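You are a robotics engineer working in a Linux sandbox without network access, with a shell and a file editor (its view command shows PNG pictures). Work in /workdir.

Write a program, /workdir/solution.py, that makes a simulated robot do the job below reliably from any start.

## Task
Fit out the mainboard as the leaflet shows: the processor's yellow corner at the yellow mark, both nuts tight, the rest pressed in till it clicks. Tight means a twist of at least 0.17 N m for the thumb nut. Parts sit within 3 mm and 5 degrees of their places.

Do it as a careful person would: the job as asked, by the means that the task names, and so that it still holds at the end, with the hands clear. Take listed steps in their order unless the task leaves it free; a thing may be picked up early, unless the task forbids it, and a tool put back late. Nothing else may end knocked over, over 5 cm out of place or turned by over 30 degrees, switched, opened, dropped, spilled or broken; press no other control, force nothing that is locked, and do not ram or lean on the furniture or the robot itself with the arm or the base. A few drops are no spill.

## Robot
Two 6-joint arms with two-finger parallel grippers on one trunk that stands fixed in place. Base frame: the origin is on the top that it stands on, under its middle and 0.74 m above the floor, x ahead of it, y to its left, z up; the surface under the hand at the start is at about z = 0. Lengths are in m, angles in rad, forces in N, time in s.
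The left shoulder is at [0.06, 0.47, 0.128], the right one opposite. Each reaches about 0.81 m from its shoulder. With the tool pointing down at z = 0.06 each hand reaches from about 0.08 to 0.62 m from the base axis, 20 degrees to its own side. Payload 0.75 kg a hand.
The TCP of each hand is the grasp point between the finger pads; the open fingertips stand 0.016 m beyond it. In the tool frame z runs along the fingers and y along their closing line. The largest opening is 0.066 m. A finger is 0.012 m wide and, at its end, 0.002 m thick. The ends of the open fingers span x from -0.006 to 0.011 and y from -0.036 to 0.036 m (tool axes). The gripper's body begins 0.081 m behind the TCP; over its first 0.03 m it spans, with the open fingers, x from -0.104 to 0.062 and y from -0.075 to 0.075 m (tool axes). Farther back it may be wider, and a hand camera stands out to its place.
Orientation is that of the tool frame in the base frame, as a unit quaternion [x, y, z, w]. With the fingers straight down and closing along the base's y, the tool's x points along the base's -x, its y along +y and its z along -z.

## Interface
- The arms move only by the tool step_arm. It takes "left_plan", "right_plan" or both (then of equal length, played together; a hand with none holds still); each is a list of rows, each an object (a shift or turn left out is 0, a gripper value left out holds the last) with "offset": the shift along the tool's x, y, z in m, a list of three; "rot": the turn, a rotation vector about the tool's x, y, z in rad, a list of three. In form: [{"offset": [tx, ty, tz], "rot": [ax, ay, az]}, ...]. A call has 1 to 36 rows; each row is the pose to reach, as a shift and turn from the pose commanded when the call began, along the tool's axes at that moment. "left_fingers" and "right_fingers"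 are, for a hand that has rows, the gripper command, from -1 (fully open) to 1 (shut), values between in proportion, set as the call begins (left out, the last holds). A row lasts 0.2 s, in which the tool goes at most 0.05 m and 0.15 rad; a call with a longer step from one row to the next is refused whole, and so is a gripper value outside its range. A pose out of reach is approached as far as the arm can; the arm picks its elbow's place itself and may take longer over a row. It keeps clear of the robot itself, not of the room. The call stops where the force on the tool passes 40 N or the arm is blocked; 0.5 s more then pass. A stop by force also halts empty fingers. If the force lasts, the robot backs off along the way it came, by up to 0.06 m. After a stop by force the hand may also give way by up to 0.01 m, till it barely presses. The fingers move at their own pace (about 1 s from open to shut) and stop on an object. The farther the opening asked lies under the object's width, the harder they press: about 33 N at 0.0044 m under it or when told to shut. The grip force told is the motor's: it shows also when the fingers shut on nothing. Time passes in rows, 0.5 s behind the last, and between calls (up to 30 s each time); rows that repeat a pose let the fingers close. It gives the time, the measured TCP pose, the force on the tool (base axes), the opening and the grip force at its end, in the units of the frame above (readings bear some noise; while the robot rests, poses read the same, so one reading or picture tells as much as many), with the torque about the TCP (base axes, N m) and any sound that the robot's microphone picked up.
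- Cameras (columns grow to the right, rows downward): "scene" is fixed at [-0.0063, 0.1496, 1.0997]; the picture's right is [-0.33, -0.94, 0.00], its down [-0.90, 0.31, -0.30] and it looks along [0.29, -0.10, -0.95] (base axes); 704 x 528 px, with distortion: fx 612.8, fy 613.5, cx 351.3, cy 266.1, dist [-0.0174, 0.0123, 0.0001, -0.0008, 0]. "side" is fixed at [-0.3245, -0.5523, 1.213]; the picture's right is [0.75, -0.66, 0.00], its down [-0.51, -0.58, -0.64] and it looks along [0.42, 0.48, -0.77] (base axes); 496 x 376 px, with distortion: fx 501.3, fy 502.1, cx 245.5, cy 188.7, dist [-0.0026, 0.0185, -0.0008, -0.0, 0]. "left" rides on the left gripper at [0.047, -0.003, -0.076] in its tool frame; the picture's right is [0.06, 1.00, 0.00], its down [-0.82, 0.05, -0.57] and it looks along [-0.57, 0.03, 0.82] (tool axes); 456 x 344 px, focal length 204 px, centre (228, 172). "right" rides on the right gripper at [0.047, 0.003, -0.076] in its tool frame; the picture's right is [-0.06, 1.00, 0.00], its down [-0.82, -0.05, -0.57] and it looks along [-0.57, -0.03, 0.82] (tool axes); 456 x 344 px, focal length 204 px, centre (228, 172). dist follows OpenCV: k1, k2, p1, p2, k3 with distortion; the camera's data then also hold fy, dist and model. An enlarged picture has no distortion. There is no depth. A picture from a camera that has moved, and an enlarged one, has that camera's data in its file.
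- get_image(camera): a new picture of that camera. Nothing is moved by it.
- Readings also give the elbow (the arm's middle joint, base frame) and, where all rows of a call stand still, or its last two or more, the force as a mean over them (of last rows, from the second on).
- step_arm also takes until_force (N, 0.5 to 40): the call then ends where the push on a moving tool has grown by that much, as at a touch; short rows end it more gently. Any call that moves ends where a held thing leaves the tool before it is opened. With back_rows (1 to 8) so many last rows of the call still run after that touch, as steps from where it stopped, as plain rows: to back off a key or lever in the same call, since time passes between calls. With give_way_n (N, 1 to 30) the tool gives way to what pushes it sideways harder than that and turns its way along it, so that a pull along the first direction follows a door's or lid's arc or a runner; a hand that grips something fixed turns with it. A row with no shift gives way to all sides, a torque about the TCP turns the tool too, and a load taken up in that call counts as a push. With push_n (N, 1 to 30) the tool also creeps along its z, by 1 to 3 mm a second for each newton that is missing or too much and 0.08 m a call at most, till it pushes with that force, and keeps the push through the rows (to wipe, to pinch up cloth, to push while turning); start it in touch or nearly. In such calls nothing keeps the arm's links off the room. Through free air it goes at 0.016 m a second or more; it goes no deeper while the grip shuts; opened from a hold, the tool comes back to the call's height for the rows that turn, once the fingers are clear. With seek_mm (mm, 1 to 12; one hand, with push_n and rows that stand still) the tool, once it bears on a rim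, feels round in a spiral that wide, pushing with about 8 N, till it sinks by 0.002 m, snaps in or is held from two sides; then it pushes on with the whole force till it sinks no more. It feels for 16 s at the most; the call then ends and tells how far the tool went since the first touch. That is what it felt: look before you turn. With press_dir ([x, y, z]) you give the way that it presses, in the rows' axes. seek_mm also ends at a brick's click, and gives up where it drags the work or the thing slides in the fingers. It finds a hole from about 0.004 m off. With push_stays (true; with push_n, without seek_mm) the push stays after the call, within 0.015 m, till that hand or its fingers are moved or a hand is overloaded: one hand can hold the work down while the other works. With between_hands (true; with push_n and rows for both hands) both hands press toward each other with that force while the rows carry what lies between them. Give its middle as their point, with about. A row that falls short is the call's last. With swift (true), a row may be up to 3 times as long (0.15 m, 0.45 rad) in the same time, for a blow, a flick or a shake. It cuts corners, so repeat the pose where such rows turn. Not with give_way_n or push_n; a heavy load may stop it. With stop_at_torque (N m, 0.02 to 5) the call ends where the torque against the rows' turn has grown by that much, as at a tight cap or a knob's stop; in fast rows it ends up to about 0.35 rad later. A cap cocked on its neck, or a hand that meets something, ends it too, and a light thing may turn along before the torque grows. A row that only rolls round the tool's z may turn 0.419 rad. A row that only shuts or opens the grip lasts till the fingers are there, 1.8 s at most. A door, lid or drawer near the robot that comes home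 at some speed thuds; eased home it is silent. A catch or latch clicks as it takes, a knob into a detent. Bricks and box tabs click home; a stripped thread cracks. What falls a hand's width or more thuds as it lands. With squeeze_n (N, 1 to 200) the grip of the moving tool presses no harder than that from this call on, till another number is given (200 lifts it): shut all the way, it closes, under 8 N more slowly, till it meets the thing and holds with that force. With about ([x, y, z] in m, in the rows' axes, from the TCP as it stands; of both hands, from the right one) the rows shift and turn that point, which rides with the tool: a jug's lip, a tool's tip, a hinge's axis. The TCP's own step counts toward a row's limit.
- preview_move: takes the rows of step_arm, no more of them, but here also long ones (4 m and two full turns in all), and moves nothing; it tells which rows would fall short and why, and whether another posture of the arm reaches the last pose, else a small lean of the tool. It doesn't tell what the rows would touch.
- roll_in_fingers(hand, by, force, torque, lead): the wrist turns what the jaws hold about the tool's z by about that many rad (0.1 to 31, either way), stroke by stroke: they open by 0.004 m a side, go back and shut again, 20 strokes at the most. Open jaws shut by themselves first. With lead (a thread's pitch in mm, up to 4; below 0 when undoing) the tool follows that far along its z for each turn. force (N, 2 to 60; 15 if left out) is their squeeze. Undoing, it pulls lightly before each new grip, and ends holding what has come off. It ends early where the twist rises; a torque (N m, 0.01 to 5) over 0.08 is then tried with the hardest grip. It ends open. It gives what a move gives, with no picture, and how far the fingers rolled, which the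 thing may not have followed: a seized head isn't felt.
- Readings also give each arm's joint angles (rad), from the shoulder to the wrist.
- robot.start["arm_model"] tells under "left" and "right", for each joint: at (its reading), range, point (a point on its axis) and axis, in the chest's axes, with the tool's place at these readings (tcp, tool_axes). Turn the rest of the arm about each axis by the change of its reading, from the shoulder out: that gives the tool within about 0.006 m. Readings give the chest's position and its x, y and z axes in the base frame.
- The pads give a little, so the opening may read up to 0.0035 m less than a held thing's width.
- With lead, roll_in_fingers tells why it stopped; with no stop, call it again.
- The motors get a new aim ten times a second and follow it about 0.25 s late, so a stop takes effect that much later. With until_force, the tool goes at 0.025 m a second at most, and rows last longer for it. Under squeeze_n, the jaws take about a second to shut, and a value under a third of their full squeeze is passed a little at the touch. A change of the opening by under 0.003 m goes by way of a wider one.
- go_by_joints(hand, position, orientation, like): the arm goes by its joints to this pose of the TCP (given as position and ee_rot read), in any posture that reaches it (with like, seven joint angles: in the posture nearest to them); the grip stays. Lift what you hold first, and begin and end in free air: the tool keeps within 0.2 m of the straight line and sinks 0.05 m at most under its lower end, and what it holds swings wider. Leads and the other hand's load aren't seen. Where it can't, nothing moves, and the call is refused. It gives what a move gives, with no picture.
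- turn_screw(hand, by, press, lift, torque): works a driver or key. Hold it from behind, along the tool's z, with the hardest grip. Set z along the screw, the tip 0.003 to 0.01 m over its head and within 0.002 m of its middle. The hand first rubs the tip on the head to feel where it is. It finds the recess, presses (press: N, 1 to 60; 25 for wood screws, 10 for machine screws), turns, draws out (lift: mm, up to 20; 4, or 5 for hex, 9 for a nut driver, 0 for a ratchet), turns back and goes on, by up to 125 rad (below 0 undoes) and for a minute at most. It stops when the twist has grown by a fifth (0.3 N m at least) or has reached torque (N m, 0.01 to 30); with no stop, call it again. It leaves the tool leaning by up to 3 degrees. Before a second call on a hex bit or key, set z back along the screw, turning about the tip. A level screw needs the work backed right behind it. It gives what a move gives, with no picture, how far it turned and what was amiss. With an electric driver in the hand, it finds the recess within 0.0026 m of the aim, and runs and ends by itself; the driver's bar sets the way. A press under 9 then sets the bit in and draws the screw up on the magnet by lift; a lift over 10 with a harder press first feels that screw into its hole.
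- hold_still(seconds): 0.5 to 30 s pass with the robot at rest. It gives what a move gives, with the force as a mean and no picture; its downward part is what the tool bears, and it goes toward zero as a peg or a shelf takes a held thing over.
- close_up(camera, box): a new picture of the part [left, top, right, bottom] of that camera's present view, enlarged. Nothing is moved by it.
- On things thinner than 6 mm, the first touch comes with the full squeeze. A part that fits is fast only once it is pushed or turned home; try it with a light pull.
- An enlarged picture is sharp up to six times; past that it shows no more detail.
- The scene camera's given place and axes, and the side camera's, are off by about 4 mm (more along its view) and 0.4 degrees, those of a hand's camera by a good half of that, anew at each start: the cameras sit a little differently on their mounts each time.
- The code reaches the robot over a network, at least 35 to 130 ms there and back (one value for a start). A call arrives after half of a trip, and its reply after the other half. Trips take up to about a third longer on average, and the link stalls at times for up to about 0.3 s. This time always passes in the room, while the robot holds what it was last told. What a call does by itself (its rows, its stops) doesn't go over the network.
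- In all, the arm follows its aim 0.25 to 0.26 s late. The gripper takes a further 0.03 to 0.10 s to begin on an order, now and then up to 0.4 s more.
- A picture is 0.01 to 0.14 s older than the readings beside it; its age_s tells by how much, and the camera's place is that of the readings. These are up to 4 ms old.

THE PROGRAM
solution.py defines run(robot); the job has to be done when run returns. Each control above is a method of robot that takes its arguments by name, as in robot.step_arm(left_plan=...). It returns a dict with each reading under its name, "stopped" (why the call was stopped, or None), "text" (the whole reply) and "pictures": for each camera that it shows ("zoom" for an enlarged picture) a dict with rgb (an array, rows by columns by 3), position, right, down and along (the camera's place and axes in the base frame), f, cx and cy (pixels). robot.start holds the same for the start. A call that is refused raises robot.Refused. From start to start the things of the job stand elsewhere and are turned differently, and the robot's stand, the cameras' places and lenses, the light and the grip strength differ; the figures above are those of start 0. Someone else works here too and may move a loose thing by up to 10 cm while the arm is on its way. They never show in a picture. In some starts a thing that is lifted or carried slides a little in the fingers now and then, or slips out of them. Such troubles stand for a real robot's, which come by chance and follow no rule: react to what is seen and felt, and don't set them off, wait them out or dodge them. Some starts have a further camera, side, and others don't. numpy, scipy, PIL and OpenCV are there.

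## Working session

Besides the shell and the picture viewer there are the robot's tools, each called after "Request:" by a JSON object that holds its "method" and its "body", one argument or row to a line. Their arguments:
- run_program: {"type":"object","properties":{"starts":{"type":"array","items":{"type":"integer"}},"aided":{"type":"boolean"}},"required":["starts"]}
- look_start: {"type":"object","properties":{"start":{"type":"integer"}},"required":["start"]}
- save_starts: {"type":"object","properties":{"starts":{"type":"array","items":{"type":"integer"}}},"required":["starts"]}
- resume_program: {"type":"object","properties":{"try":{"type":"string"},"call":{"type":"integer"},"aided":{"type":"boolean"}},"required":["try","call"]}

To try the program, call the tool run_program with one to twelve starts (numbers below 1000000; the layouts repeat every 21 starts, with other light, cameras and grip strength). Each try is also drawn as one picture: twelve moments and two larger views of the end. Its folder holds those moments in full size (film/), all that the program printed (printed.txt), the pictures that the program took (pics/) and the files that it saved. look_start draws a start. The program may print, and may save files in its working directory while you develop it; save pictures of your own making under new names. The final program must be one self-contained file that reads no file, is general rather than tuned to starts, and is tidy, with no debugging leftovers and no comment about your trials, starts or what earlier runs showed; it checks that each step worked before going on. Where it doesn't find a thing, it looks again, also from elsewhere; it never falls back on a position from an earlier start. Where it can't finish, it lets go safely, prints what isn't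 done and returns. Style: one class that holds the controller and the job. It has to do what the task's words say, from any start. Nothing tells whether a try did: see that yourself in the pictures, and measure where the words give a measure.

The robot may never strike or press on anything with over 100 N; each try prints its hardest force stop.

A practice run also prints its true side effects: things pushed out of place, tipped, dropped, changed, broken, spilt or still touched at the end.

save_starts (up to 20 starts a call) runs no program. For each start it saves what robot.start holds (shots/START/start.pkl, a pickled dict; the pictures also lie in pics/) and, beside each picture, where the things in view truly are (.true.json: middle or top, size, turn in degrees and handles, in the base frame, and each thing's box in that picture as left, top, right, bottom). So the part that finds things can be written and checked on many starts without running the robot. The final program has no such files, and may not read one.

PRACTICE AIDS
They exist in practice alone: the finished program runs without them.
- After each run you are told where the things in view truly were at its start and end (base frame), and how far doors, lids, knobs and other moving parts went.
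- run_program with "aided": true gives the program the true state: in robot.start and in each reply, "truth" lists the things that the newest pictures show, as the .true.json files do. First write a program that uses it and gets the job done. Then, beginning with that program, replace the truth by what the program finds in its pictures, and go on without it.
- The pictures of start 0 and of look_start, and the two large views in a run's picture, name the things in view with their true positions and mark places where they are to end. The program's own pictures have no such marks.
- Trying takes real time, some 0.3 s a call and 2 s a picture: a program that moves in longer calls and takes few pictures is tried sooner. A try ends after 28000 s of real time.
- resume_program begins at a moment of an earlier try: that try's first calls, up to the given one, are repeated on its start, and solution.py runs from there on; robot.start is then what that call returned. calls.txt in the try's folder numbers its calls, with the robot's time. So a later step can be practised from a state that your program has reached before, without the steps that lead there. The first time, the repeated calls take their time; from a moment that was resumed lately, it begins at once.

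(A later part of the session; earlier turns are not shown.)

View /tmp/a.png

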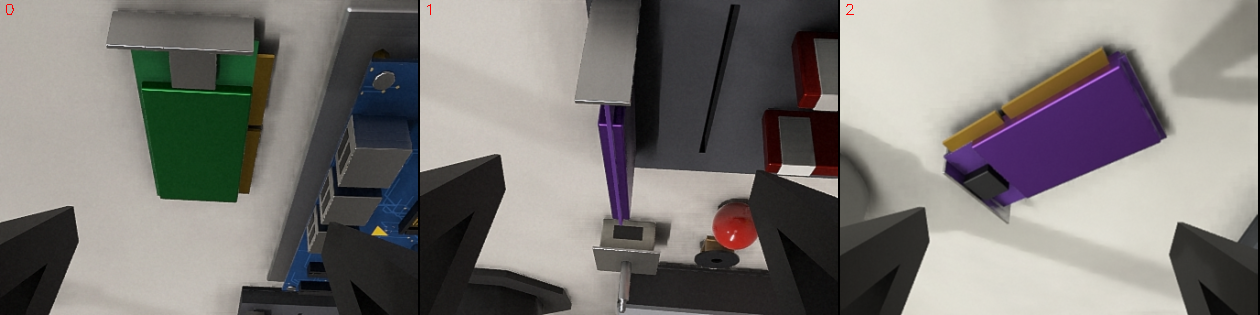

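```bash
cd /workdir && wc -l src/*.py tools/*.py && cat src/a_geometry.py
```

```text
  185 src/a_geometry.py
   85 src/b_models.py
  191 src/c_vision.py
  118 src/d_arm.py
   60 src/e_parts.py
  126 src/f_motion.py
   85 src/g_seeing.py
   71 src/h_handling.py
   63 src/x_dev.py
   30 tools/base0.py
    6 tools/build.py
   25 tools/kin0.py
    6 tools/lay.py
   20 tools/lib.py
   81 tools/mock.py
   12 tools/mont.py
   19 tools/nv.py
   57 tools/parts.py
   13 tools/plot.py
  117 tools/pm.py
   24 tools/rect.py
    8 tools/sh.py
 1402 total
import functools
import itertools

import cv2
import numpy as np
from scipy.spatial.transform import Rotation

MM = 1e-3
DEG = np.pi / 180
UP = np.array([0.0, 0.0, 1.0])


# ---------------------------------------------------------------- rigid poses

def turn(vector):
    return Rotation.from_rotvec(vector).as_matrix()


def pose(position=(0, 0, 0), rotation=np.eye(3)):
    T = np.zeros(np.broadcast_shapes(np.shape(position)[:-1], np.shape(rotation)[:-2]) + (4, 4))
    T[..., :3, 3], T[..., :3, :3], T[..., 3, 3] = position, rotation, 1
    return T


def flat_pose(x, y, z=0.0, yaw=0.0):
    return pose((x, y, z), turn(UP * yaw))


def inv(T):
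    back = np.swapaxes(T[..., :3, :3], -1, -2)
    return pose(-(back @ T[..., :3, 3:])[..., 0], back)


def apply(T, points):
    return np.asarray(points) @ T[:3, :3].T + T[:3, 3]


def shifted(T, vector):
    return pose(T[..., :3, 3] + vector, T[..., :3, :3])


def nudged(T, step):
    """The pose shifted by step[:3] and turned about its own origin by step[3:], in the outer axes."""
    return pose(T[..., :3, 3] + step[..., :3], turn(step[..., 3:]) @ T[..., :3, :3])


def gap(A, B):
    """The step for which nudged(B, step) is A."""
    angle = Rotation.from_matrix(A[..., :3, :3] @ np.swapaxes(B[..., :3, :3], -1, -2)).as_rotvec()
    return np.concatenate([A[..., :3, 3] - B[..., :3, 3], angle], -1)


def lever(arm):
    """The matrix that turns a step at one point of a rigid body into the step at a point `arm` farther on."""
    return np.block([[np.eye(3), np.cross(np.eye(3), arm).T], [np.zeros((3, 3)), np.eye(3)]])


def yaw_of(T):
    return np.arctan2(T[1, 0], T[0, 0])


def norm(v):
    return np.linalg.norm(v, axis=-1)


# ---------------------------------------------------------------- shapes

# Colour as seen beside a table of brightness 200, and how far the log of the brightness may stray.
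COLOURS = {
    "table": ((200, 200, 200), 0.3), "white": ((190, 190, 190), 0.5), "metal": ((125, 125, 125), 0.65),
    "black": ((44, 44, 45), 0.5), "foam": ((62, 62, 68), 0.45), "blue": ((44, 70, 111), 0.35),
    "gold": ((135, 107, 39), 0.55), "yellow": ((205, 168, 38), 0.55), "orange": ((190, 96, 36), 0.6),
    "red": ((85, 15, 12), 0.65), "green": ((28, 110, 46), 0.55), "moss": ((42, 88, 56), 0.5),
    "purple": ((85, 44, 128), 0.55), "copper": ((125, 84, 52), 0.5), "pins": ((96, 80, 44), 0.5),
    "bore": ((48, 30, 8), 0.7), "navy": ((14, 17, 25), 0.55), "mirror": ((27, 46, 76), 0.5),
    "hidden": ((0, 0, 0), 9.0),
}
COLOUR_ID = {name: i for i, name in enumerate(COLOURS)}
TABLE, HIDDEN = COLOUR_ID["table"], COLOUR_ID["hidden"]


def prism(outline, z0, z1, colour, smooth=False):
    outline = np.asarray(outline, float)
    return np.c_[outline, np.full(len(outline), z0)], np.c_[outline, np.full(len(outline), z1)], colour, smooth


def slab(x0, x1, y0, y1, z0, z1, colour):
    return prism([(x0, y0), (x1, y0), (x1, y1), (x0, y1)], z0, z1, colour)


def block(x, y, width, depth, z0, z1, colour):
    return slab(x - width / 2, x + width / 2, y - depth / 2, y + depth / 2, z0, z1, colour)


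def disc(x, y, radius, z0, z1, colour, sides=16):
    a = np.arange(sides) * 2 * np.pi / sides
    r = radius * (1 + 3.3 / sides ** 2)
    return prism(np.c_[x + r * np.cos(a), y + r * np.sin(a)], z0, z1, colour, True)


def taper(lower, upper):
    """A solid that runs from the bottom outline of one prism to the top outline of another."""
    return lower[0], upper[1], lower[2], lower[3]


class Shape:
    """A rigid thing made of convex solids, given in mm. A colour "a/b" is a on top and b on the sides."""

    def __init__(self, solids):
        corners, planes, self.first, edges, colours = [], [], [], [], []
        for low, high, colour, smooth in solids:
            n, v, p = len(low), len(corners), len(planes)
            low, high = low * MM, high * MM
            corners += [*low, *high]
            sides = np.cross(np.roll(low, -1, 0) - low, high - low)
            normals = np.vstack([sides / norm(sides)[:, None], -UP, UP])
            planes += list(np.c_[normals, np.sum(normals * np.vstack([low, low[0], high[0]]), 1)])
            self.first.append(p)
            top, _, side = colour.partition("/")
            colours += [COLOUR_ID[side or top]] * (n + 1) + [COLOUR_ID[top]]
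            for i in range(n):
                j = (i + 1) % n
                edges += [(v + i, v + j, p + i, p + n, 0), (v + n + i, v + n + j, p + i, p + n + 1, 0),
                          (v + j, v + n + j, p + i, p + j, smooth)]
        self.solids = solids
        self.corners, self.planes = np.array(corners), np.array(planes)
        self.edges, self.colours = np.array(edges, int), np.array(colours)
        self.last = self.first[1:] + [len(planes)]
        self.bounds = np.array([(np.vstack(s[:2]).min(0), np.vstack(s[:2]).max(0)) for s in solids]) * MM
        self.low, self.high = self.corners.min(0), self.corners.max(0)
        self.middle = (self.low + self.high) / 2

    def cast(self, origin, rays):
        """How far along each ray the shape is first met, and on which of its planes."""
        far, which = np.full(len(rays), np.inf), np.zeros(len(rays), int)
        towards = self.bounds.mean(1) - origin
        reach = norm(self.bounds[:, 1] - self.bounds[:, 0]) / 2
        near = (towards @ (rays / norm(rays)[:, None]).T) ** 2 > (norm(towards) ** 2 - reach ** 2)[:, None]
        room = self.planes[:, 3] - self.planes[:, :3] @ origin
        for mask, a, b in zip(near, self.first, self.last):
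            i = np.flatnonzero(mask)
            if not len(i):
                continue
            slope = rays[i] @ self.planes[a:b, :3].T + 1e-12
            t = room[a:b] / slope
            enter = np.where(slope < 0, t, -np.inf)
            start = enter.max(1)
            hit = (start < np.where(slope > 0, t, np.inf).min(1)) & (start > 0) & (start < far[i])
            far[i[hit]], which[i[hit]] = start[hit], a + enter[hit].argmax(1)
        return far, which

    def distance(self, points, limit):
        """The least distance from the points to the shape (a lower bound), or the limit if that is less."""
        points = points[np.all((points > self.low - limit) & (points < self.high + limit), 1)]
        if len(points):
            boxed = norm(np.maximum(np.maximum(self.bounds[:, 0] - points[:, None],
                                               points[:, None] - self.bounds[:, 1]), 0))
            for k in np.flatnonzero(boxed.min(0) < limit):
                near = boxed[:, k] < limit
                planes = self.planes[self.first[k]:self.last[k]]
                beyond = (points[near] @ planes[:, :3].T - planes[:, 3]).max(1)
                limit = np.where(beyond > 0, np.maximum(beyond, boxed[near, k]), beyond).min(initial=limit)
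        return limit

    def skin(self, spacing):
        """Points on the sides of the solids, at most `spacing` mm apart."""
        points = []
        for low, high, _, _ in self.solids:
            for share in np.linspace(0, 1, 2 + int(norm(high - low).max() / spacing)):
                ring = low + (high - low) * share
                for a, b in zip(ring, np.roll(ring, -1, 0)):
                    points += list(np.linspace(a, b, 1 + int(norm(b - a) / spacing), endpoint=False))
        return np.array(points) * MM


def cast(things, origin, rays):
    """Distance, colour, normal and number of what each ray meets first among (shape, pose) pairs."""
    far, colour = np.full(len(rays), np.inf), np.full(len(rays), TABLE)
    normal, number = np.zeros((len(rays), 3)), np.full(len(rays), -1)
    for k, (shape, T) in enumerate(things):
        t, which = shape.cast(apply(inv(T), origin), rays @ T[:3, :3])
        hit = t < far
        far[hit], colour[hit], number[hit] = t[hit], shape.colours[which[hit]], k
        normal[hit] = shape.planes[which[hit], :3] @ T[:3, :3].T
    return far, colour, normal, number
```

```bash
cd /workdir && cat src/b_models.py src/c_vision.py
```

```text
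# ---------------------------------------------------------------- the kit (mm)

SIDES = (-1, 1)


def board_solids():
    """The board on its rig; x and y run as on the leaflet's view from above."""
    solids = [block(0, 0, 200, 200, 0, 7.6, "white/metal"), block(0, 0, 180, 180, 18.4, 20, "blue"),
              block(-22, 22, 44.1, 44.1, 20, 22.8, "black/navy"), block(-22, 22, 34.9, 34.9, 22.8, 22.9, "pins"),
              prism([(-54, -10), (-44.9, -10), (-54, -0.9)], 20, 20.1, "yellow"),
              block(37, -69, 19.8, 19.8, 20, 21.8, "black/navy"),
              block(73, -68, 16.7, 9.3, 20, 33, "metal/mirror"), block(73, -68, 14.4, 7, 33, 33.05, "navy"),
              block(21, -30, 4.8, 4.8, 20, 22.3, "white/metal"), disc(21, -30, 1, 22.3, 27.2, "gold", 6)]
    solids += [block(-80, y, 19.8, 20.8, 20, 35.6, "metal/mirror") for y in (5, 32, 59)]
    solids += [block(x, 18, 8.7, 135.7, 20, 26.9, "black/navy") for x in (45, 75)]
    solids += [block(-36, y, 87.7, 8.7, 20, 26.9, "black/navy") for y in (-48, -76)]
    for a in SIDES:
        solids += [disc(84 * a, 84 * b, 3.1, 20, 21.1, "metal", 12) for b in SIDES]
        solids += [disc(-22 + a * (11.5 + 7.5 * k), 81.1, 2.85, 20, 25.6, "metal/mirror", 8) for k in range(4)]
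        solids += [block(-22 + 21.05 * a, 22, 2, 44.1, 22.8, 25.7, "black/navy")]
        solids += [block(-22 + 15.5 * b, 22 + 21.05 * a, 13.1, 2, 22.8, 25.7, "black/navy") for b in SIDES]
        solids += [disc(-22, 22 + 43 * a, 5.4, 20, 30.6, "metal/mirror"),
                   disc(-22, 22 + 43 * a, 2.4, 30.6, 51.5, "metal", 12)]
    return solids


BOARD = Shape(board_solids())
HOLDER = Shape([block(0, 0, 119.8, 223.8, 0.6, 16, "foam"), block(46, 30, 13, 5.5, 16, 16.05, "navy")]
               + [block(0, y, 84, 3.25, 16, 16.05, "navy") for y in (-60, -100)]
               + [block(x, 30, 3.25, 132, 16, 16.05, "navy") for x in (-30, 10)])
REST = Shape([block(0, 0, 32, 24, -14, 0, "copper")])
PROCESSOR = Shape([block(0, 0, 37.6, 37.6, 0, 1.3, "moss"), block(0, 0, 29.9, 29.9, 1.3, 6, "metal"),
                   prism([(-14.9, -14.9), (-5.3, -14.9), (-14.9, -5.3)], 6, 6.05, "yellow")])
COOLER = Shape([block(0, 0, 52, 51.7, 3.5, 7.5, "copper"), block(0, 0, 52, 51.7, 7.5, 34.2, "metal"),
                block(0, 0, 21.7, 103.8, 1.5, 3.4, "metal")]
               + [disc(0, 43 * a, 3.5, 3.4, 3.45, "metal", 12) for a in SIDES]
               + [disc(20 * a, 20 * b, 1.3, 34.2, 41, "metal", 6) for a in SIDES for b in SIDES])
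NUT = Shape([disc(0, 0, 12.05, 5.4, 15.8, "gold", 24), disc(0, 0, 9, 0, 5.4, "gold"),
             disc(0, 0, 2.82, 15.8, 15.85, "bore", 12)])
FAN = Shape([block(0, 0, 49.8, 49.8, 0.1, 14.9, "black"), disc(0, 0, 9.75, 14.9, 15, "orange")]
            + [disc(20 * a, 20 * b, 2.3, 14.9, 14.95, "navy", 10) for a in SIDES for b in SIDES])
BEEPER = Shape([disc(0, 0, 6.8, 0, 12.5, "black", 20), disc(0, 0, 4.45, 12.5, 13.05, "white/black"),
                disc(0, 0, 1.08, 13.05, 13.1, "black", 8)])
SINK = Shape([block(0, 0, 27.9, 27.9, 0.2, 2.2, "black"), block(0, 0, 27.9, 27.9, 2.2, 4.7, "gold")]
             + [block((k - 3.5) * 3.79, 0, 1.47, 27.9, 4.7, 16.9, "gold") for k in range(8)])
MEMORY = Shape([block(0, 0, 6.7, 132, 6.3, 35.9, "red"), slab(-3.45, 3.45, -60.9, -46.9, 10, 36, "white"),
                block(0, 0, 1.3, 128, 0, 6.3, "gold")]
               + [block(0, 20.15 + 7 * k, 7.1, 2.1, 27.7, 36.1, "black") for k in range(6)])
STICK = Shape([block(0, 0, 17, 7.2, 11.5, 46.4, "yellow"), block(0, 0, 12, 4.5, 0, 11.5, "metal")])


def card_shape(board, shroud, port):
    return Shape([slab(-45.8, 45.8, -0.6, 0.6, 6.1, 50, board), slab(-27.6, 43.5, -4.05, 4.05, 6.4, 47.7, shroud),
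                  slab(-47.1, -45.9, -8, 8, 8.2, 56, "metal"), slab(-45.9, -30, -5.9, 5.9, 20.3, 36, port),
                  slab(-39.9, -11.5, -0.6, 0.6, 0, 6.1, "gold"), slab(-8.5, 39.9, -0.6, 0.6, 0, 6.1, "gold")])


NETWORK_CARD, SOUND_CARD = card_shape("moss", "green", "metal"), card_shape("purple", "purple", "black")

ARM_BASE = Shape([disc(0, 0, 108, 0, 22, "hidden"), disc(0, 0, 85, 22, 175, "hidden")])

# Cross-sections of a finger in tool axes: z, the span in x, and the span in y beyond half the opening.
FINGER = [(-72, -20, 20, 7, 27), (-50, -28, 28, 6.7, 26), (-23, -18, 16.5, 4, 15), (16, -3, 6.5, 0, 1.5)]
HAND_BODY = Shape([slab(-18, 21, -75, 75, -98, -72, "hidden"), slab(40, 62, -12, 12, -96, -70, "hidden"),
                   slab(-112, 30, -26, 26, -138, -93, "hidden"), slab(-27, 27, -35, 35, -225, -138, "hidden")])


def fingers(opening, grow=0.0):
    solids, half = [], opening / MM / 2
    for side in SIDES:
        cuts = [slab(x0 - grow, x1 + grow, *sorted((side * (half + y0 - grow), side * (half + y1 + grow))),
                     z + grow * (z > 0), z + grow * (z > 0), "hidden") for z, x0, x1, y0, y1 in FINGER]
        solids += [taper(a, b) for a, b in zip(cuts, cuts[1:])]
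    return Shape(solids)


@functools.lru_cache(maxsize=None)
def cached_skin(opening, spacing):
    return np.vstack([fingers(opening * MM).skin(spacing), HAND_BODY.skin(3 * spacing)])


def hand_skin(opening, spacing):
    return cached_skin(round(opening / MM), spacing)


# ---------------------------------------------------------------- pictures

def tone(rgb):
    """Chroma and log brightness of white-balanced colours."""
    lifted = rgb + 7.0
    total = lifted.sum(-1)
    return lifted / total[..., None] - 1 / 3, np.log(total / 3)


CHROMA, BRIGHTNESS = tone(np.array([c for c, _ in COLOURS.values()], float))
STRAY = np.array([s for _, s in COLOURS.values()])


def chroma_misfit(chroma, colour):
    """Squared, scaled distance of a chroma from that of a colour, which may be paler or deeper."""
    wanted = CHROMA[colour]
    size = np.sum(wanted * wanted, -1)
    depth = np.clip(np.sum(chroma * wanted, -1) / (size + 1e-9), 0.55, 1.5)
    return np.sum((chroma - depth[..., None] * wanted) ** 2, -1) / (0.035 ** 2 + 0.03 * size)


def tint_of(rgb):
    """The colour cast of a picture, from its bright, nearly grey pixels."""
    pixels = rgb.reshape(-1, 3)[::7] + 1.0
    total = pixels.sum(1)
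    grey = (total > np.percentile(total, 60)) & (pixels.max(1) < 250)
    grey &= abs(pixels / total[:, None] - 1 / 3).max(1) < 0.07
    tint = np.median(pixels[grey], 0) if grey.any() else np.ones(3)
    return tint / tint.mean()


class View:
    """A picture with its camera. The camera's z looks ahead, its x to the right and its y down."""

    def __init__(self, picture, tint=(1, 1, 1)):
        self.rgb = picture["rgb"].astype(np.float32) / np.float32(tint)
        self.size = np.array(self.rgb.shape[1::-1])
        self.f, self.centre = picture["f"], np.array([picture["cx"], picture["cy"]])
        axes = np.array([picture["right"], picture["down"], picture["along"]]).T
        self.pose = pose(picture["position"], Rotation.from_matrix(axes).as_matrix())

    def project(self, points):
        local = apply(inv(self.pose), points)
        return self.centre + self.f * local[..., :2] / np.maximum(local[..., 2:], 1e-4)

    def rays(self, pixels):
        flat = (np.asarray(pixels) - self.centre) / self.f
        return np.concatenate([flat, np.ones_like(flat[..., :1])], -1) @ self.pose[:3, :3].T

    def on_level(self, pixels, z):
        rays = self.rays(pixels)
        return self.pose[:3, 3] + rays * (z - self.pose[2, 3]) / np.minimum(rays[..., 2:], -1e-6)

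    def holds(self, pixels, margin=0):
        return np.all((pixels >= margin) & (pixels <= self.size - margin), -1)

    def sample(self, pixels):
        at = (pixels - 0.5).astype(np.float32)
        return cv2.remap(self.rgb, at[..., 0], at[..., 1], cv2.INTER_LINEAR, borderMode=cv2.BORDER_REPLICATE)


class Outline:
    """Points on the edges of a thing that a view should show, with the colours on both sides."""

    def __init__(self, view, shape, T, others=(), spacing=5.0):
        eye = view.pose[:3, 3]
        facing = shape.planes[:, :3] @ apply(inv(T), eye) > shape.planes[:, 3]
        front = facing[shape.edges[:, 2]].astype(int) + facing[shape.edges[:, 3]]
        edges = shape.edges[(front == 1) | ((front == 2) & (shape.edges[:, 4] == 0))]
        ends = apply(T, shape.corners)[edges[:, :2]]
        depth = np.maximum(apply(inv(view.pose), ends)[..., 2].min(1), 0.03)
        length = np.minimum(norm(np.diff(view.project(ends), axis=1)[:, 0]),
                            view.f * norm(ends[:, 1] - ends[:, 0]) / depth)
        count = np.floor(length / spacing + np.arange(len(edges)) * 0.618 % 1).astype(int)
        edge = np.repeat(np.arange(len(edges)), count)
        share = (np.arange(len(edge)) - np.repeat(np.cumsum(count) - count, count) + 0.5) / count[edge]
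        along = (ends[:, 1] - ends[:, 0])[edge]
        points = ends[edge, 0] + along * share[:, None]
        pixels = view.project(points)
        keep = view.holds(pixels, 4)
        edge, share, along, points, pixels = (a[keep] for a in (edge, share, along, points, pixels))
        tangent = view.project(points + along * 1e-3) - pixels
        across = tangent[:, ::-1] * (1, -1) / (norm(tangent)[:, None] + 1e-12)
        rays = np.vstack([points - eye, view.rays(pixels - 1.3 * across), view.rays(pixels + 1.3 * across)])
        far, colour, normal, _ = (a.reshape(3, len(points), *a.shape[1:])
                                  for a in cast([(shape, T), *others], eye, rays))
        crease = colour[1] == colour[2]
        keep = ((far[0] > 1 - 0.3 * MM / norm(points - eye)) & (colour[1:] != HIDDEN).all(0)
                & ~(crease & (np.sum(normal[1] * normal[2], 1) > 0.7)))
        self.view, self.ends, self.share = view, edges[edge[keep], :2], share[keep]
        self.points, self.pixels, self.across = points[keep], pixels[keep], across[keep]
        self.sides = colour[1:, keep]
        contrast = (norm(CHROMA[self.sides[0]] - CHROMA[self.sides[1]]) / 0.1
                    + abs(BRIGHTNESS[self.sides[0]] - BRIGHTNESS[self.sides[1]]))
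        self.weight = np.clip(contrast, 0.25, 1)

    def search(self, reach, most=4):
        """The best colour steps across each point: their offsets in pixels and how well they suit."""
        steps = np.arange(-reach - 3, reach + 4)
        line = self.pixels[:, None] + steps[:, None] * self.across[:, None]
        tangent = self.across[:, None, ::-1] * (1, -1)
        rgb = sum(self.view.sample(line + k * tangent) for k in (-2, -1, 0, 1, 2)) / 5
        slope = norm(rgb[:, 2:] - rgb[:, :-2])
        before, here, after = slope[:, 1:-3], slope[:, 2:-2], slope[:, 3:-1]
        chroma, bright = tone(rgb)
        a, b = self.sides[:, :, None]
        hue = (np.exp(-0.5 * chroma_misfit(chroma[:, 1:-5], a)) + 0.1) * \
              (np.exp(-0.5 * chroma_misfit(chroma[:, 5:-1], b)) + 0.1) / 1.21
        step = bright[:, 5:-1] - bright[:, 1:-5] - BRIGHTNESS[b] + BRIGHTNESS[a]
        shade = np.exp(-0.5 * step ** 2 / (STRAY[a] ** 2 + STRAY[b] ** 2))
        faint = 8 + 0.12 * rgb[:, 3:-3].mean(2)
        merit = hue * shade * here ** 2 / (here ** 2 + faint ** 2) * ((here > before) & (here >= after))
        offset = steps[3:-3] + 0.5 * (before - after) / np.minimum(before - 2 * here + after, -1e-6)
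        best = np.argsort(-merit, 1)[:, :most]
        merit = np.take_along_axis(merit, best, 1)
        return np.where(merit > 0, np.take_along_axis(offset, best, 1), 0), merit

    def slopes(self):
        """Pixels across the edge for each metre that a point moves."""
        local = apply(inv(self.view.pose), self.points)
        inner = np.c_[self.across, -np.sum(self.across * local[:, :2], 1) / local[:, 2]]
        return (self.view.f / local[:, 2:] * inner) @ self.view.pose[:3, :3].T


class Fit:
    """The pose of a thing that best explains its edges in some views, near a guess.

    spread holds, as columns, the steps of one standard deviation that the guess may be off by.
    score is the share of the expected edges that were found; covariance tells what is left unsure.
    """

    def __init__(self, views, shape, guess, spread, others=(), tries=400):
        self.pose, self.score, self.count, self.covariance = guess, 0.0, 0, spread @ spread.T
        random = np.random.RandomState(0)
        state = np.zeros(spread.shape[1])
        for stage in range(4):
            wide = stage < 2 and tries > 0
            slopes, offsets, merits, weights = [], [], [], []
            for view in views:
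                outline = Outline(view, shape, self.pose, others, 8.0 if wide else 4.0)
                if not len(outline.points):
                    continue
                slope = outline.slopes()
                slope = np.c_[slope, np.cross(outline.points - self.pose[:3, 3], slope)] @ spread
                reach = int(np.clip(2.5 * np.percentile(norm(slope), 80) / (1 + 2 * stage), 5, 45)) if wide else 4
                offset, merit = outline.search(reach, 6 if wide else 2)
                slopes.append(slope), offsets.append(offset), merits.append(merit), weights.append(outline.weight)
            if sum(map(len, slopes)) < 8:
                self.score = 0.0
                return
            self.slope, self.offset, self.merit, self.weight = map(np.concatenate, (slopes, offsets, merits, weights))
            self.offset += (self.slope @ state)[:, None]
            self.trust = min(0.35, 60 / self.weight.sum())
            starts, blurs = state[None], (1.2, 0.8, 0.6, 0.6)
            if wide:
                blur = float(np.clip(np.percentile(norm(self.slope), 80) / (3 + 6 * stage), 1.5, 6))
                starts = state + np.vstack([0 * state, random.randn(tries, len(state)) / (1 + 2 * stage)])
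                starts = starts[np.r_[0, np.argsort(-self.likelihood(starts, blur))[:14]]]
                blurs = np.geomspace(blur, 1.0, 8)
            for blur in blurs:
                starts, firmness = self.improve(starts, blur)
            best = np.argmax(self.likelihood(starts, blur))
            state = starts[best]
            self.pose = nudged(guess, spread @ state)
        self.covariance = spread @ np.linalg.inv(firmness[best]) @ spread.T
        self.count = self.weight.sum()
        self.score = np.minimum(2 * self.pulls(state[None], 0.9)[1].max(2)[0], 1) @ self.weight / self.count
        self.surprise = norm(state)

    def pulls(self, states, blur):
        miss = self.offset - (states @ self.slope.T)[:, :, None]
        return miss, self.merit * np.exp(-0.5 * (miss / blur) ** 2)

    def likelihood(self, states, blur):
        found = np.log(0.08 + self.pulls(states, blur)[1].sum(2)) @ self.weight
        return self.trust * found - 0.5 * np.sum(states ** 2, 1)

    def improve(self, states, blur):
        miss, pull = self.pulls(states, blur)
        pull = pull / (0.08 + pull.sum(2, keepdims=True)) * (self.weight * self.trust / blur ** 2)[:, None]
        firmness = np.eye(states.shape[1]) + (self.slope.T * pull.sum(2)[:, None]) @ self.slope
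        force = np.sum(pull * miss, 2) @ self.slope - states
        return states + np.linalg.solve(firmness, force[..., None])[..., 0], firmness


def spread(shift, angle, rise=None, lean=None):
    """Standard deviations (mm, degrees) of a pose: sideways, in yaw, in height and in tilt."""
    rise, lean = shift if rise is None else rise, angle if lean is None else lean
    return np.diag([shift * MM, shift * MM, rise * MM, lean * DEG, lean * DEG, angle * DEG])
```

```bash
cd /workdir && cat src/d_arm.py src/e_parts.py src/f_motion.py
```

```text
# ---------------------------------------------------------------- arms

class Arm:
    """The kinematics of one arm, and what has been learnt of the errors in its readings.

    Angles are those that the readings imply. The errors are a shift of the base (3), offsets of the
    joints (6) and a step of the camera on its mount (6); they are fitted to sightings of the board.
    """

    DOUBT = np.r_[12 * MM, 12 * MM, 7 * MM, 0.035, 0.012, 0.012, 0.08, 0.04, 0.04, [2.7 * MM] * 3, [0.3 * DEG] * 3]
    NOISE = np.diag([0.6 * MM] * 3 + [0.15 * DEG] * 3) ** 2
    SAG = np.array([0, 0.014, 0.010, 0, 0, 0])
    PLAY = np.array([0.0045, 0.009, 0.006, 0.0015, 0.0015, 0.004])

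    def __init__(self, hand, start):
        self.hand, model = hand, start["arm_model"][hand]
        T, points, limits = pose(start["chest position"]), [], []
        for at, span, point, axis in zip(*(np.array(model[key]) for key in ("at", "range", "point", "axis"))):
            if span[1] > span[0]:
                points.append(apply(T, point))
                limits.append(np.sort(span * np.sign(np.sum(T[:3, :3] @ axis))))
                T = T @ pose(point, turn(-at * axis / norm(axis))) @ pose(-point)
        self.shoulder, self.upper = points[1], (points[2] - points[1]) * (1, 0, 1)
        self.forearm, self.palm = norm(points[4] - points[2]), norm(apply(T, model["tcp"]) - points[4])
        self.low, self.high = np.array(limits).T
        self.errors, self.covariance, self.sightings = np.zeros(15), np.diag(self.DOUBT ** 2), []
        self.read(start)
        self.lens = View(start["pictures"][hand])
        self.mount = inv(self.forward(self.angles)) @ self.lens.pose
        self.aim, self.target = self.angles - self.SAG, self.angles
        self.load, self.grasp = None, None

    def read(self, reply):
        rotation = Rotation.from_quat(reply[self.hand + "_ee_rot"]).as_matrix()
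        self.angles = self.inverse(pose(reply[self.hand + "_position"], rotation))
        self.opening, self.squeeze = reply[self.hand + "_opening"], reply[self.hand + "_grip_force"]
        self.force = np.array(reply.get(self.hand + "_mean force", reply[self.hand + "_force"]))

    def elbow(self, angles):
        return self.shoulder + Rotation.from_euler("ZY", angles[..., :2]).as_matrix() @ self.upper

    def forward(self, angles):
        forearm = Rotation.from_euler("ZY", np.stack([angles[..., 0], angles[..., 1] + angles[..., 2]], -1))
        rotation = (forearm * Rotation.from_euler("ZYZ", angles[..., 3:])).as_matrix()
        return pose(self.elbow(angles) + self.forearm * forearm.apply(UP) + self.palm * rotation[..., 2], rotation)

    def inverse(self, T):
        """The angles with the elbow up and the wrist bent forward; out of reach, the elbow passes its limit."""
        wrist = T[..., :3, 3] - self.palm * T[..., :3, 2] - self.shoulder
        upper, lean, length = norm(self.upper), np.arctan2(self.upper[0], self.upper[2]), norm(wrist)
        bend = np.arccos(np.clip((length ** 2 - upper ** 2 - self.forearm ** 2) / (2 * upper * self.forearm), -1, 1))
        waist = np.arctan2(wrist[..., 1], wrist[..., 0])
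        pitch = (np.arctan2(norm(wrist[..., :2]), wrist[..., 2])
                 - np.arctan2(self.forearm * np.sin(bend), upper + self.forearm * np.cos(bend)))
        forearm = Rotation.from_euler("ZY", np.stack([waist, pitch + bend], -1)).as_matrix()
        R = np.swapaxes(forearm, -1, -2) @ T[..., :3, :3]
        return np.stack([waist, pitch - lean, bend + lean, np.arctan2(R[..., 1, 2], R[..., 0, 2]),
                         np.arccos(np.clip(R[..., 2, 2], -1, 1)), np.arctan2(R[..., 2, 1], -R[..., 2, 0])], -1)

    def tool(self, angles=None, errors=None):
        """Where the tool truly is."""
        angles, errors = self.angles if angles is None else angles, self.errors if errors is None else errors
        return shifted(self.forward(angles + errors[3:9]), errors[:3])

    def camera(self, angles=None, errors=None):
        errors = self.errors if errors is None else errors
        return self.tool(angles, errors) @ nudged(self.mount, errors[9:])

    def view(self):
        self.lens.pose = self.camera()
        return self.lens

    def solve(self, T):
        """The angles that bring the tool truly to T."""
        return self.inverse(shifted(T, -self.errors[:3])) - self.errors[3:9]

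    def straight(self, start, goal):
        """The angles along a straight way of the tool."""
        step = gap(goal, start)
        return self.solve(nudged(start, np.linspace(0, step, 2 + int(norm(step[:3]) / 0.01 + norm(step[3:]) / 0.05))[1:]))

    def rising(self, T, height):
        """The angles on the way straight up from T to this height, as far as the arm goes."""
        path = self.solve(shifted(T, UP * np.arange(0, max(height - T[2, 3], 1e-6), 0.01)[:, None]))
        return path[:1 + np.cumprod(self.room(path[1:]) > 0.03).sum()] if len(path) > 1 else path

    def anchor(self):
        """In free air, the commanded angles cannot be farther from the joints than their play allows."""
        self.aim = np.clip(self.aim, self.angles - self.SAG - self.PLAY, self.angles - self.SAG + self.PLAY)
        self.target = self.angles

    def room(self, angles):
        """How far (rad) the angles stay inside the range in which the arm moves well."""
        low = np.maximum(self.low, [-2.0, -1.5, 0.5, -2.2, 0.3, -3.0])
        both = np.stack([angles, angles + self.errors[3:9]])
        return np.minimum(both - low, np.minimum(self.high, [2.0, 1.2, 2.9, 2.2, 2.2, 3.0]) - both).min((0, -1))

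    def slopes(self, angles):
        here = self.camera(angles)
        return np.stack([gap(self.camera(angles, self.errors + 1e-6 * e), here) for e in np.eye(15)], -1) / 1e-6

    def camera_doubt(self, angles):
        slopes = self.slopes(angles)
        return slopes @ self.covariance @ slopes.T + self.NOISE

    def learn(self, angles, camera, covariance):
        """Takes in that the camera was found at this pose, and fits the errors anew."""
        self.sightings.append((angles, camera, np.linalg.inv(covariance + self.NOISE)))
        angles, cameras, firmness = map(np.array, zip(*self.sightings))
        for step in range(4):
            miss, slopes = gap(cameras, self.camera(angles)), self.slopes(angles)
            weight = 1 / (1 + (step > 1) * np.einsum("ni,nij,nj->n", miss, firmness, miss) / 20)
            pull = np.einsum("n,nik,nij->nkj", weight, slopes, firmness)
            self.covariance = np.linalg.inv(np.diag(self.DOUBT ** -2.0) + (pull @ slopes).sum(0))
            self.errors = self.errors + self.covariance @ (np.einsum("nkj,nj->k", pull, miss)
                                                           - self.errors / self.DOUBT ** 2)


# ---------------------------------------------------------------- things and the ways to hold them

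TIP = np.array([1.75, 0, 16]) * MM
WIDEST = 66 * MM


class Thing:
    def __init__(self, name, shape, T=None):
        self.name, self.shape, self.pose = name, shape, T


class Part(Thing):
    """A part of the kit. Its seat is given on the board; it fits there in `turns` equal turns about its z.

    A pinch is (place of the fingertips, closing axis, width) in the part's own axes.
    """

    def __init__(self, name, shape, seat, turns, pinches, lean, travel):
        super().__init__(name, shape)
        self.seats = [flat_pose(*np.array(seat) * MM, 2 * np.pi * k / turns) for k in range(turns)]
        self.travel, self.done, self.stand = travel * MM, False, None
        self.skin = shape.skin(8)
        self.surroundings = np.array(list(itertools.product(*zip(shape.low - 12 * MM, shape.high + 12 * MM))))
        self.grasps = []
        for place, axis, width in pinches:
            for angle in np.linspace(-lean, lean, 1 + 2 * round(lean / 6)) * DEG:
                along = turn(np.array(axis) * angle) @ -UP
                for closing in np.array([axis, np.negative(axis)]):
                    R = np.array([np.cross(closing, along), closing, along]).T
                    cost = abs(angle) / 0.3 + norm(np.array(place[:2])) / 20
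                    self.grasps.append((pose(np.array(place) * MM - R @ TIP, R), width * MM, cost))


ACROSS_X, ACROSS_Y = (1, 0, 0), (0, 1, 0)


def round_pinches(height, width):
    return [((0, 0, height), (np.cos(a), np.sin(a), 0), width) for a in np.arange(6) * np.pi / 6]


def kit():
    """The parts in the order of the leaflet."""
    memory = [((0, y, 20), ACROSS_X, 6.7) for y in (0, -15, 15)]
    card = [((x, 0, 32), ACROSS_Y, 8.1) for x in (0, 15, -15)]
    return [
        Part("processor", PROCESSOR, (-22, 22, 23), 1, [((0, 0, -1), ACROSS_Y, 37.6)], 12, 3),
        Part("cooler", COOLER, (-22, 22, 29), 2, [((0, 0, 20), axis, 52) for axis in (ACROSS_X, ACROSS_Y)], 24, 22),
        Part("first nut", NUT, (-22, 65, 32.5), 12, round_pinches(8, 24), 0, 20),
        Part("second nut", NUT, (-22, -21, 32.5), 12, round_pinches(8, 24), 0, 20),
        Part("beeper", BEEPER, (21, -30, 22.5), 12, round_pinches(4, 13.6), 18, 5),
        Part("fan", FAN, (-22, 22, 63.2), 4, [((0, 0, 4), axis, 49.8) for axis in (ACROSS_X, ACROSS_Y)], 18, 7),
        Part("first memory module", MEMORY, (45, 18, 21), 1, memory, 42, 6),
        Part("second memory module", MEMORY, (75, 18, 21), 1, memory, 42, 6),
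        Part("network card", NETWORK_CARD, (-36, -48, 21), 1, card, 42, 6),
        Part("sound card", SOUND_CARD, (-36, -76, 21), 1, card, 42, 6),
        Part("heat sink", SINK, (37, -69, 20), 2, [((0, 0, 8), axis, 27.9) for axis in (ACROSS_X, ACROSS_Y)], 24, 2),
        Part("boot stick", STICK, (73, -68, 22), 2, [((0, 0, 32), ACROSS_Y, 7.2), ((0, 0, 32), ACROSS_X, 17)], 42, 11),
    ]


# ---------------------------------------------------------------- the job

class Trouble(Exception):
    """A step did not work out."""


class Job:
    """Controls the robot and fits out the mainboard."""

    def __init__(self, robot):
        self.robot = robot
        self.left, self.right = Arm("left", robot.start), Arm("right", robot.start)
        self.tints = {name: tint_of(picture["rgb"]) for name, picture in robot.start["pictures"].items()}
        self.board, self.parts = Thing("board", BOARD), kit()
        self.fixtures = [Thing("base", ARM_BASE, flat_pose(*arm.shoulder[:2])) for arm in (self.left, self.right)]
        self.clicks = 0

    # ------------------------------------------------------------ moving

    def call(self, control, **arguments):
        reply = getattr(self.robot, control)(**arguments)
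        self.left.read(reply), self.right.read(reply)
        self.clicks += "snap" in reply["text"] or "click" in reply["text"]
        return reply

    def send(self, arm, aims, opening=None, **options):
        """One call that commands these angles, row by row."""
        steps = gap(inv(arm.forward(arm.aim)) @ arm.forward(np.array(aims)), np.eye(4))
        options[arm.hand + "_plan"] = [{"offset": list(step[:3]), "rot": list(step[3:])} for step in steps]
        if opening is not None:
            options[arm.hand + "_fingers"] = float(np.clip(1 - 2 * opening / WIDEST, -1, 1))
        arm.aim = aims[-1]
        return self.call("step_arm", **options)

    def follow(self, arm, path, pace=1.0, rest=2, free=True, **options):
        """Runs through a list of angles, leading each joint by its play. Returns why it stopped short, if so."""
        path = np.vstack([arm.target, path])
        steps = gap(arm.forward(path[1:]), arm.forward(path[:-1]))
        length = np.r_[0, np.cumsum(np.maximum(norm(steps[:, :3]) / 0.034, norm(steps[:, 3:]) / 0.11) + 1e-6)]
        marks = np.linspace(0, length[-1], 2 + int(length[-1] / pace))
        path = np.stack([np.interp(marks, length, joint) for joint in path.T], 1)
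        recent = path[1:] - path[np.maximum(np.arange(1, len(path)) - 3, 0)]
        aims = list(path[1:] - arm.SAG + arm.PLAY * np.clip(recent / 0.002, -1, 1))
        aims += aims[-1:] * rest
        arm.target = path[-1]
        for first in range(0, len(aims), 36):
            reply = self.send(arm, aims[first:first + 36], **options)
            stopped = reply["stopped"] or ("out of reach" in reply["text"] and "out of reach")
            if stopped:
                arm.aim = arm.angles
                break
        if free or stopped:
            arm.anchor()
        return stopped

    def line(self, arm, goal, pace=1.0, **options):
        return self.follow(arm, arm.straight(arm.tool(arm.target), goal), pace, **options)

    def settle(self, arm, goal, within=0.7 * MM, tries=3):
        """Corrects in free air till the fingertips are at their goal."""
        for _ in range(tries):
            miss = gap(goal @ pose(TIP), arm.tool() @ pose(TIP))
            if norm(miss[:3]) < within and norm(miss[3:]) < within / (60 * MM):
                break
            self.line(arm, goal)

    def grip(self, arm, opening, **options):
        rows = 2 + int(abs(opening - arm.opening) / (12 * MM))
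        return self.send(arm, [arm.aim] * rows, opening, **options)

    def route(self, arm, goal, opening=None):
        """A clear way to the goal: straight up, over in an arch and straight down."""
        share = np.linspace(0, 1, 32)[1:-1, None]
        for lean, bend in ((0, 0), (0.12, 0), (0.25, 0.15), (0.4, 0.35), (0.45, 0.15), (0.7, 0.6), (0.8, 0.3)):
            for height in (0, 0.11, 0.15, 0.2):
                up, down = (arm.rising(T, height) for T in (arm.tool(), goal))
                over = up[-1] + (down[-1] - up[-1]) * share
                over += np.sin(np.pi * share) ** 0.7 * (0, -lean, bend, 0, lean - bend, 0)
                over[:, 4] = np.minimum(over[:, 4], 2.1 + abs(np.cos(np.pi * share[:, 0])))
                path = np.vstack([up, over, down[::-1]])
                if self.is_clear(arm, path, opening):
                    return path
        raise Trouble("no clear way for the arm")

    def travel(self, arm, goal, opening=None):
        if self.follow(arm, self.route(arm, goal, opening), opening=opening):
            raise Trouble("the arm was stopped on its way")

    def park(self, arm):
        """Takes the hand out of the way of the work and of the scene camera."""
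        side = np.sign(arm.shoulder[1])
        self.travel(arm, pose((0.2, 0.6 * side, 0.3), turn(UP * 0.75 * side) @ turn((0, np.pi, 0))))

    # ------------------------------------------------------------ keeping clear

    def things(self, *without):
        held = (self.left.load, self.right.load)
        return [thing for thing in [self.board] + self.fixtures + self.parts
                if thing.pose is not None and thing not in without + held]

    def clearance(self, points, limit, *without):
        """How far the points keep from the table and the things on it, up to a limit."""
        limit = min(limit, points[:, 2].min())
        low, high = points.min(0), points.max(0)
        for thing in self.things(*without):
            middle = apply(thing.pose, thing.shape.middle)
            if norm(np.clip(middle, low, high) - middle) < norm(thing.shape.high - thing.shape.middle) + limit:
                limit = thing.shape.distance(apply(inv(thing.pose), points), limit)
        return limit

    def is_clear(self, arm, path, opening=None):
        """Whether the hand and its load keep well away from everything, and no closer than at the ends."""
        if arm.room(path).min() < min(0, arm.room(path[0])):
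            return False
        points = hand_skin(max(arm.opening, opening or 0), 15)
        if arm.load:
            points = np.vstack([points, apply(arm.grasp, arm.load.skin)])
        tools = arm.tool(path)
        ends = [self.clearance(apply(tools[k], points), 0.03) - 2 * MM for k in (0, -1)]
        for T in tools[1:-1]:
            wanted = min(0.03, *(end + 0.4 * norm(T[:2, 3] - tools[k][:2, 3]) for end, k in zip(ends, (0, -1))))
            if self.clearance(apply(T, points), wanted) < wanted:
                return False
        return True
```

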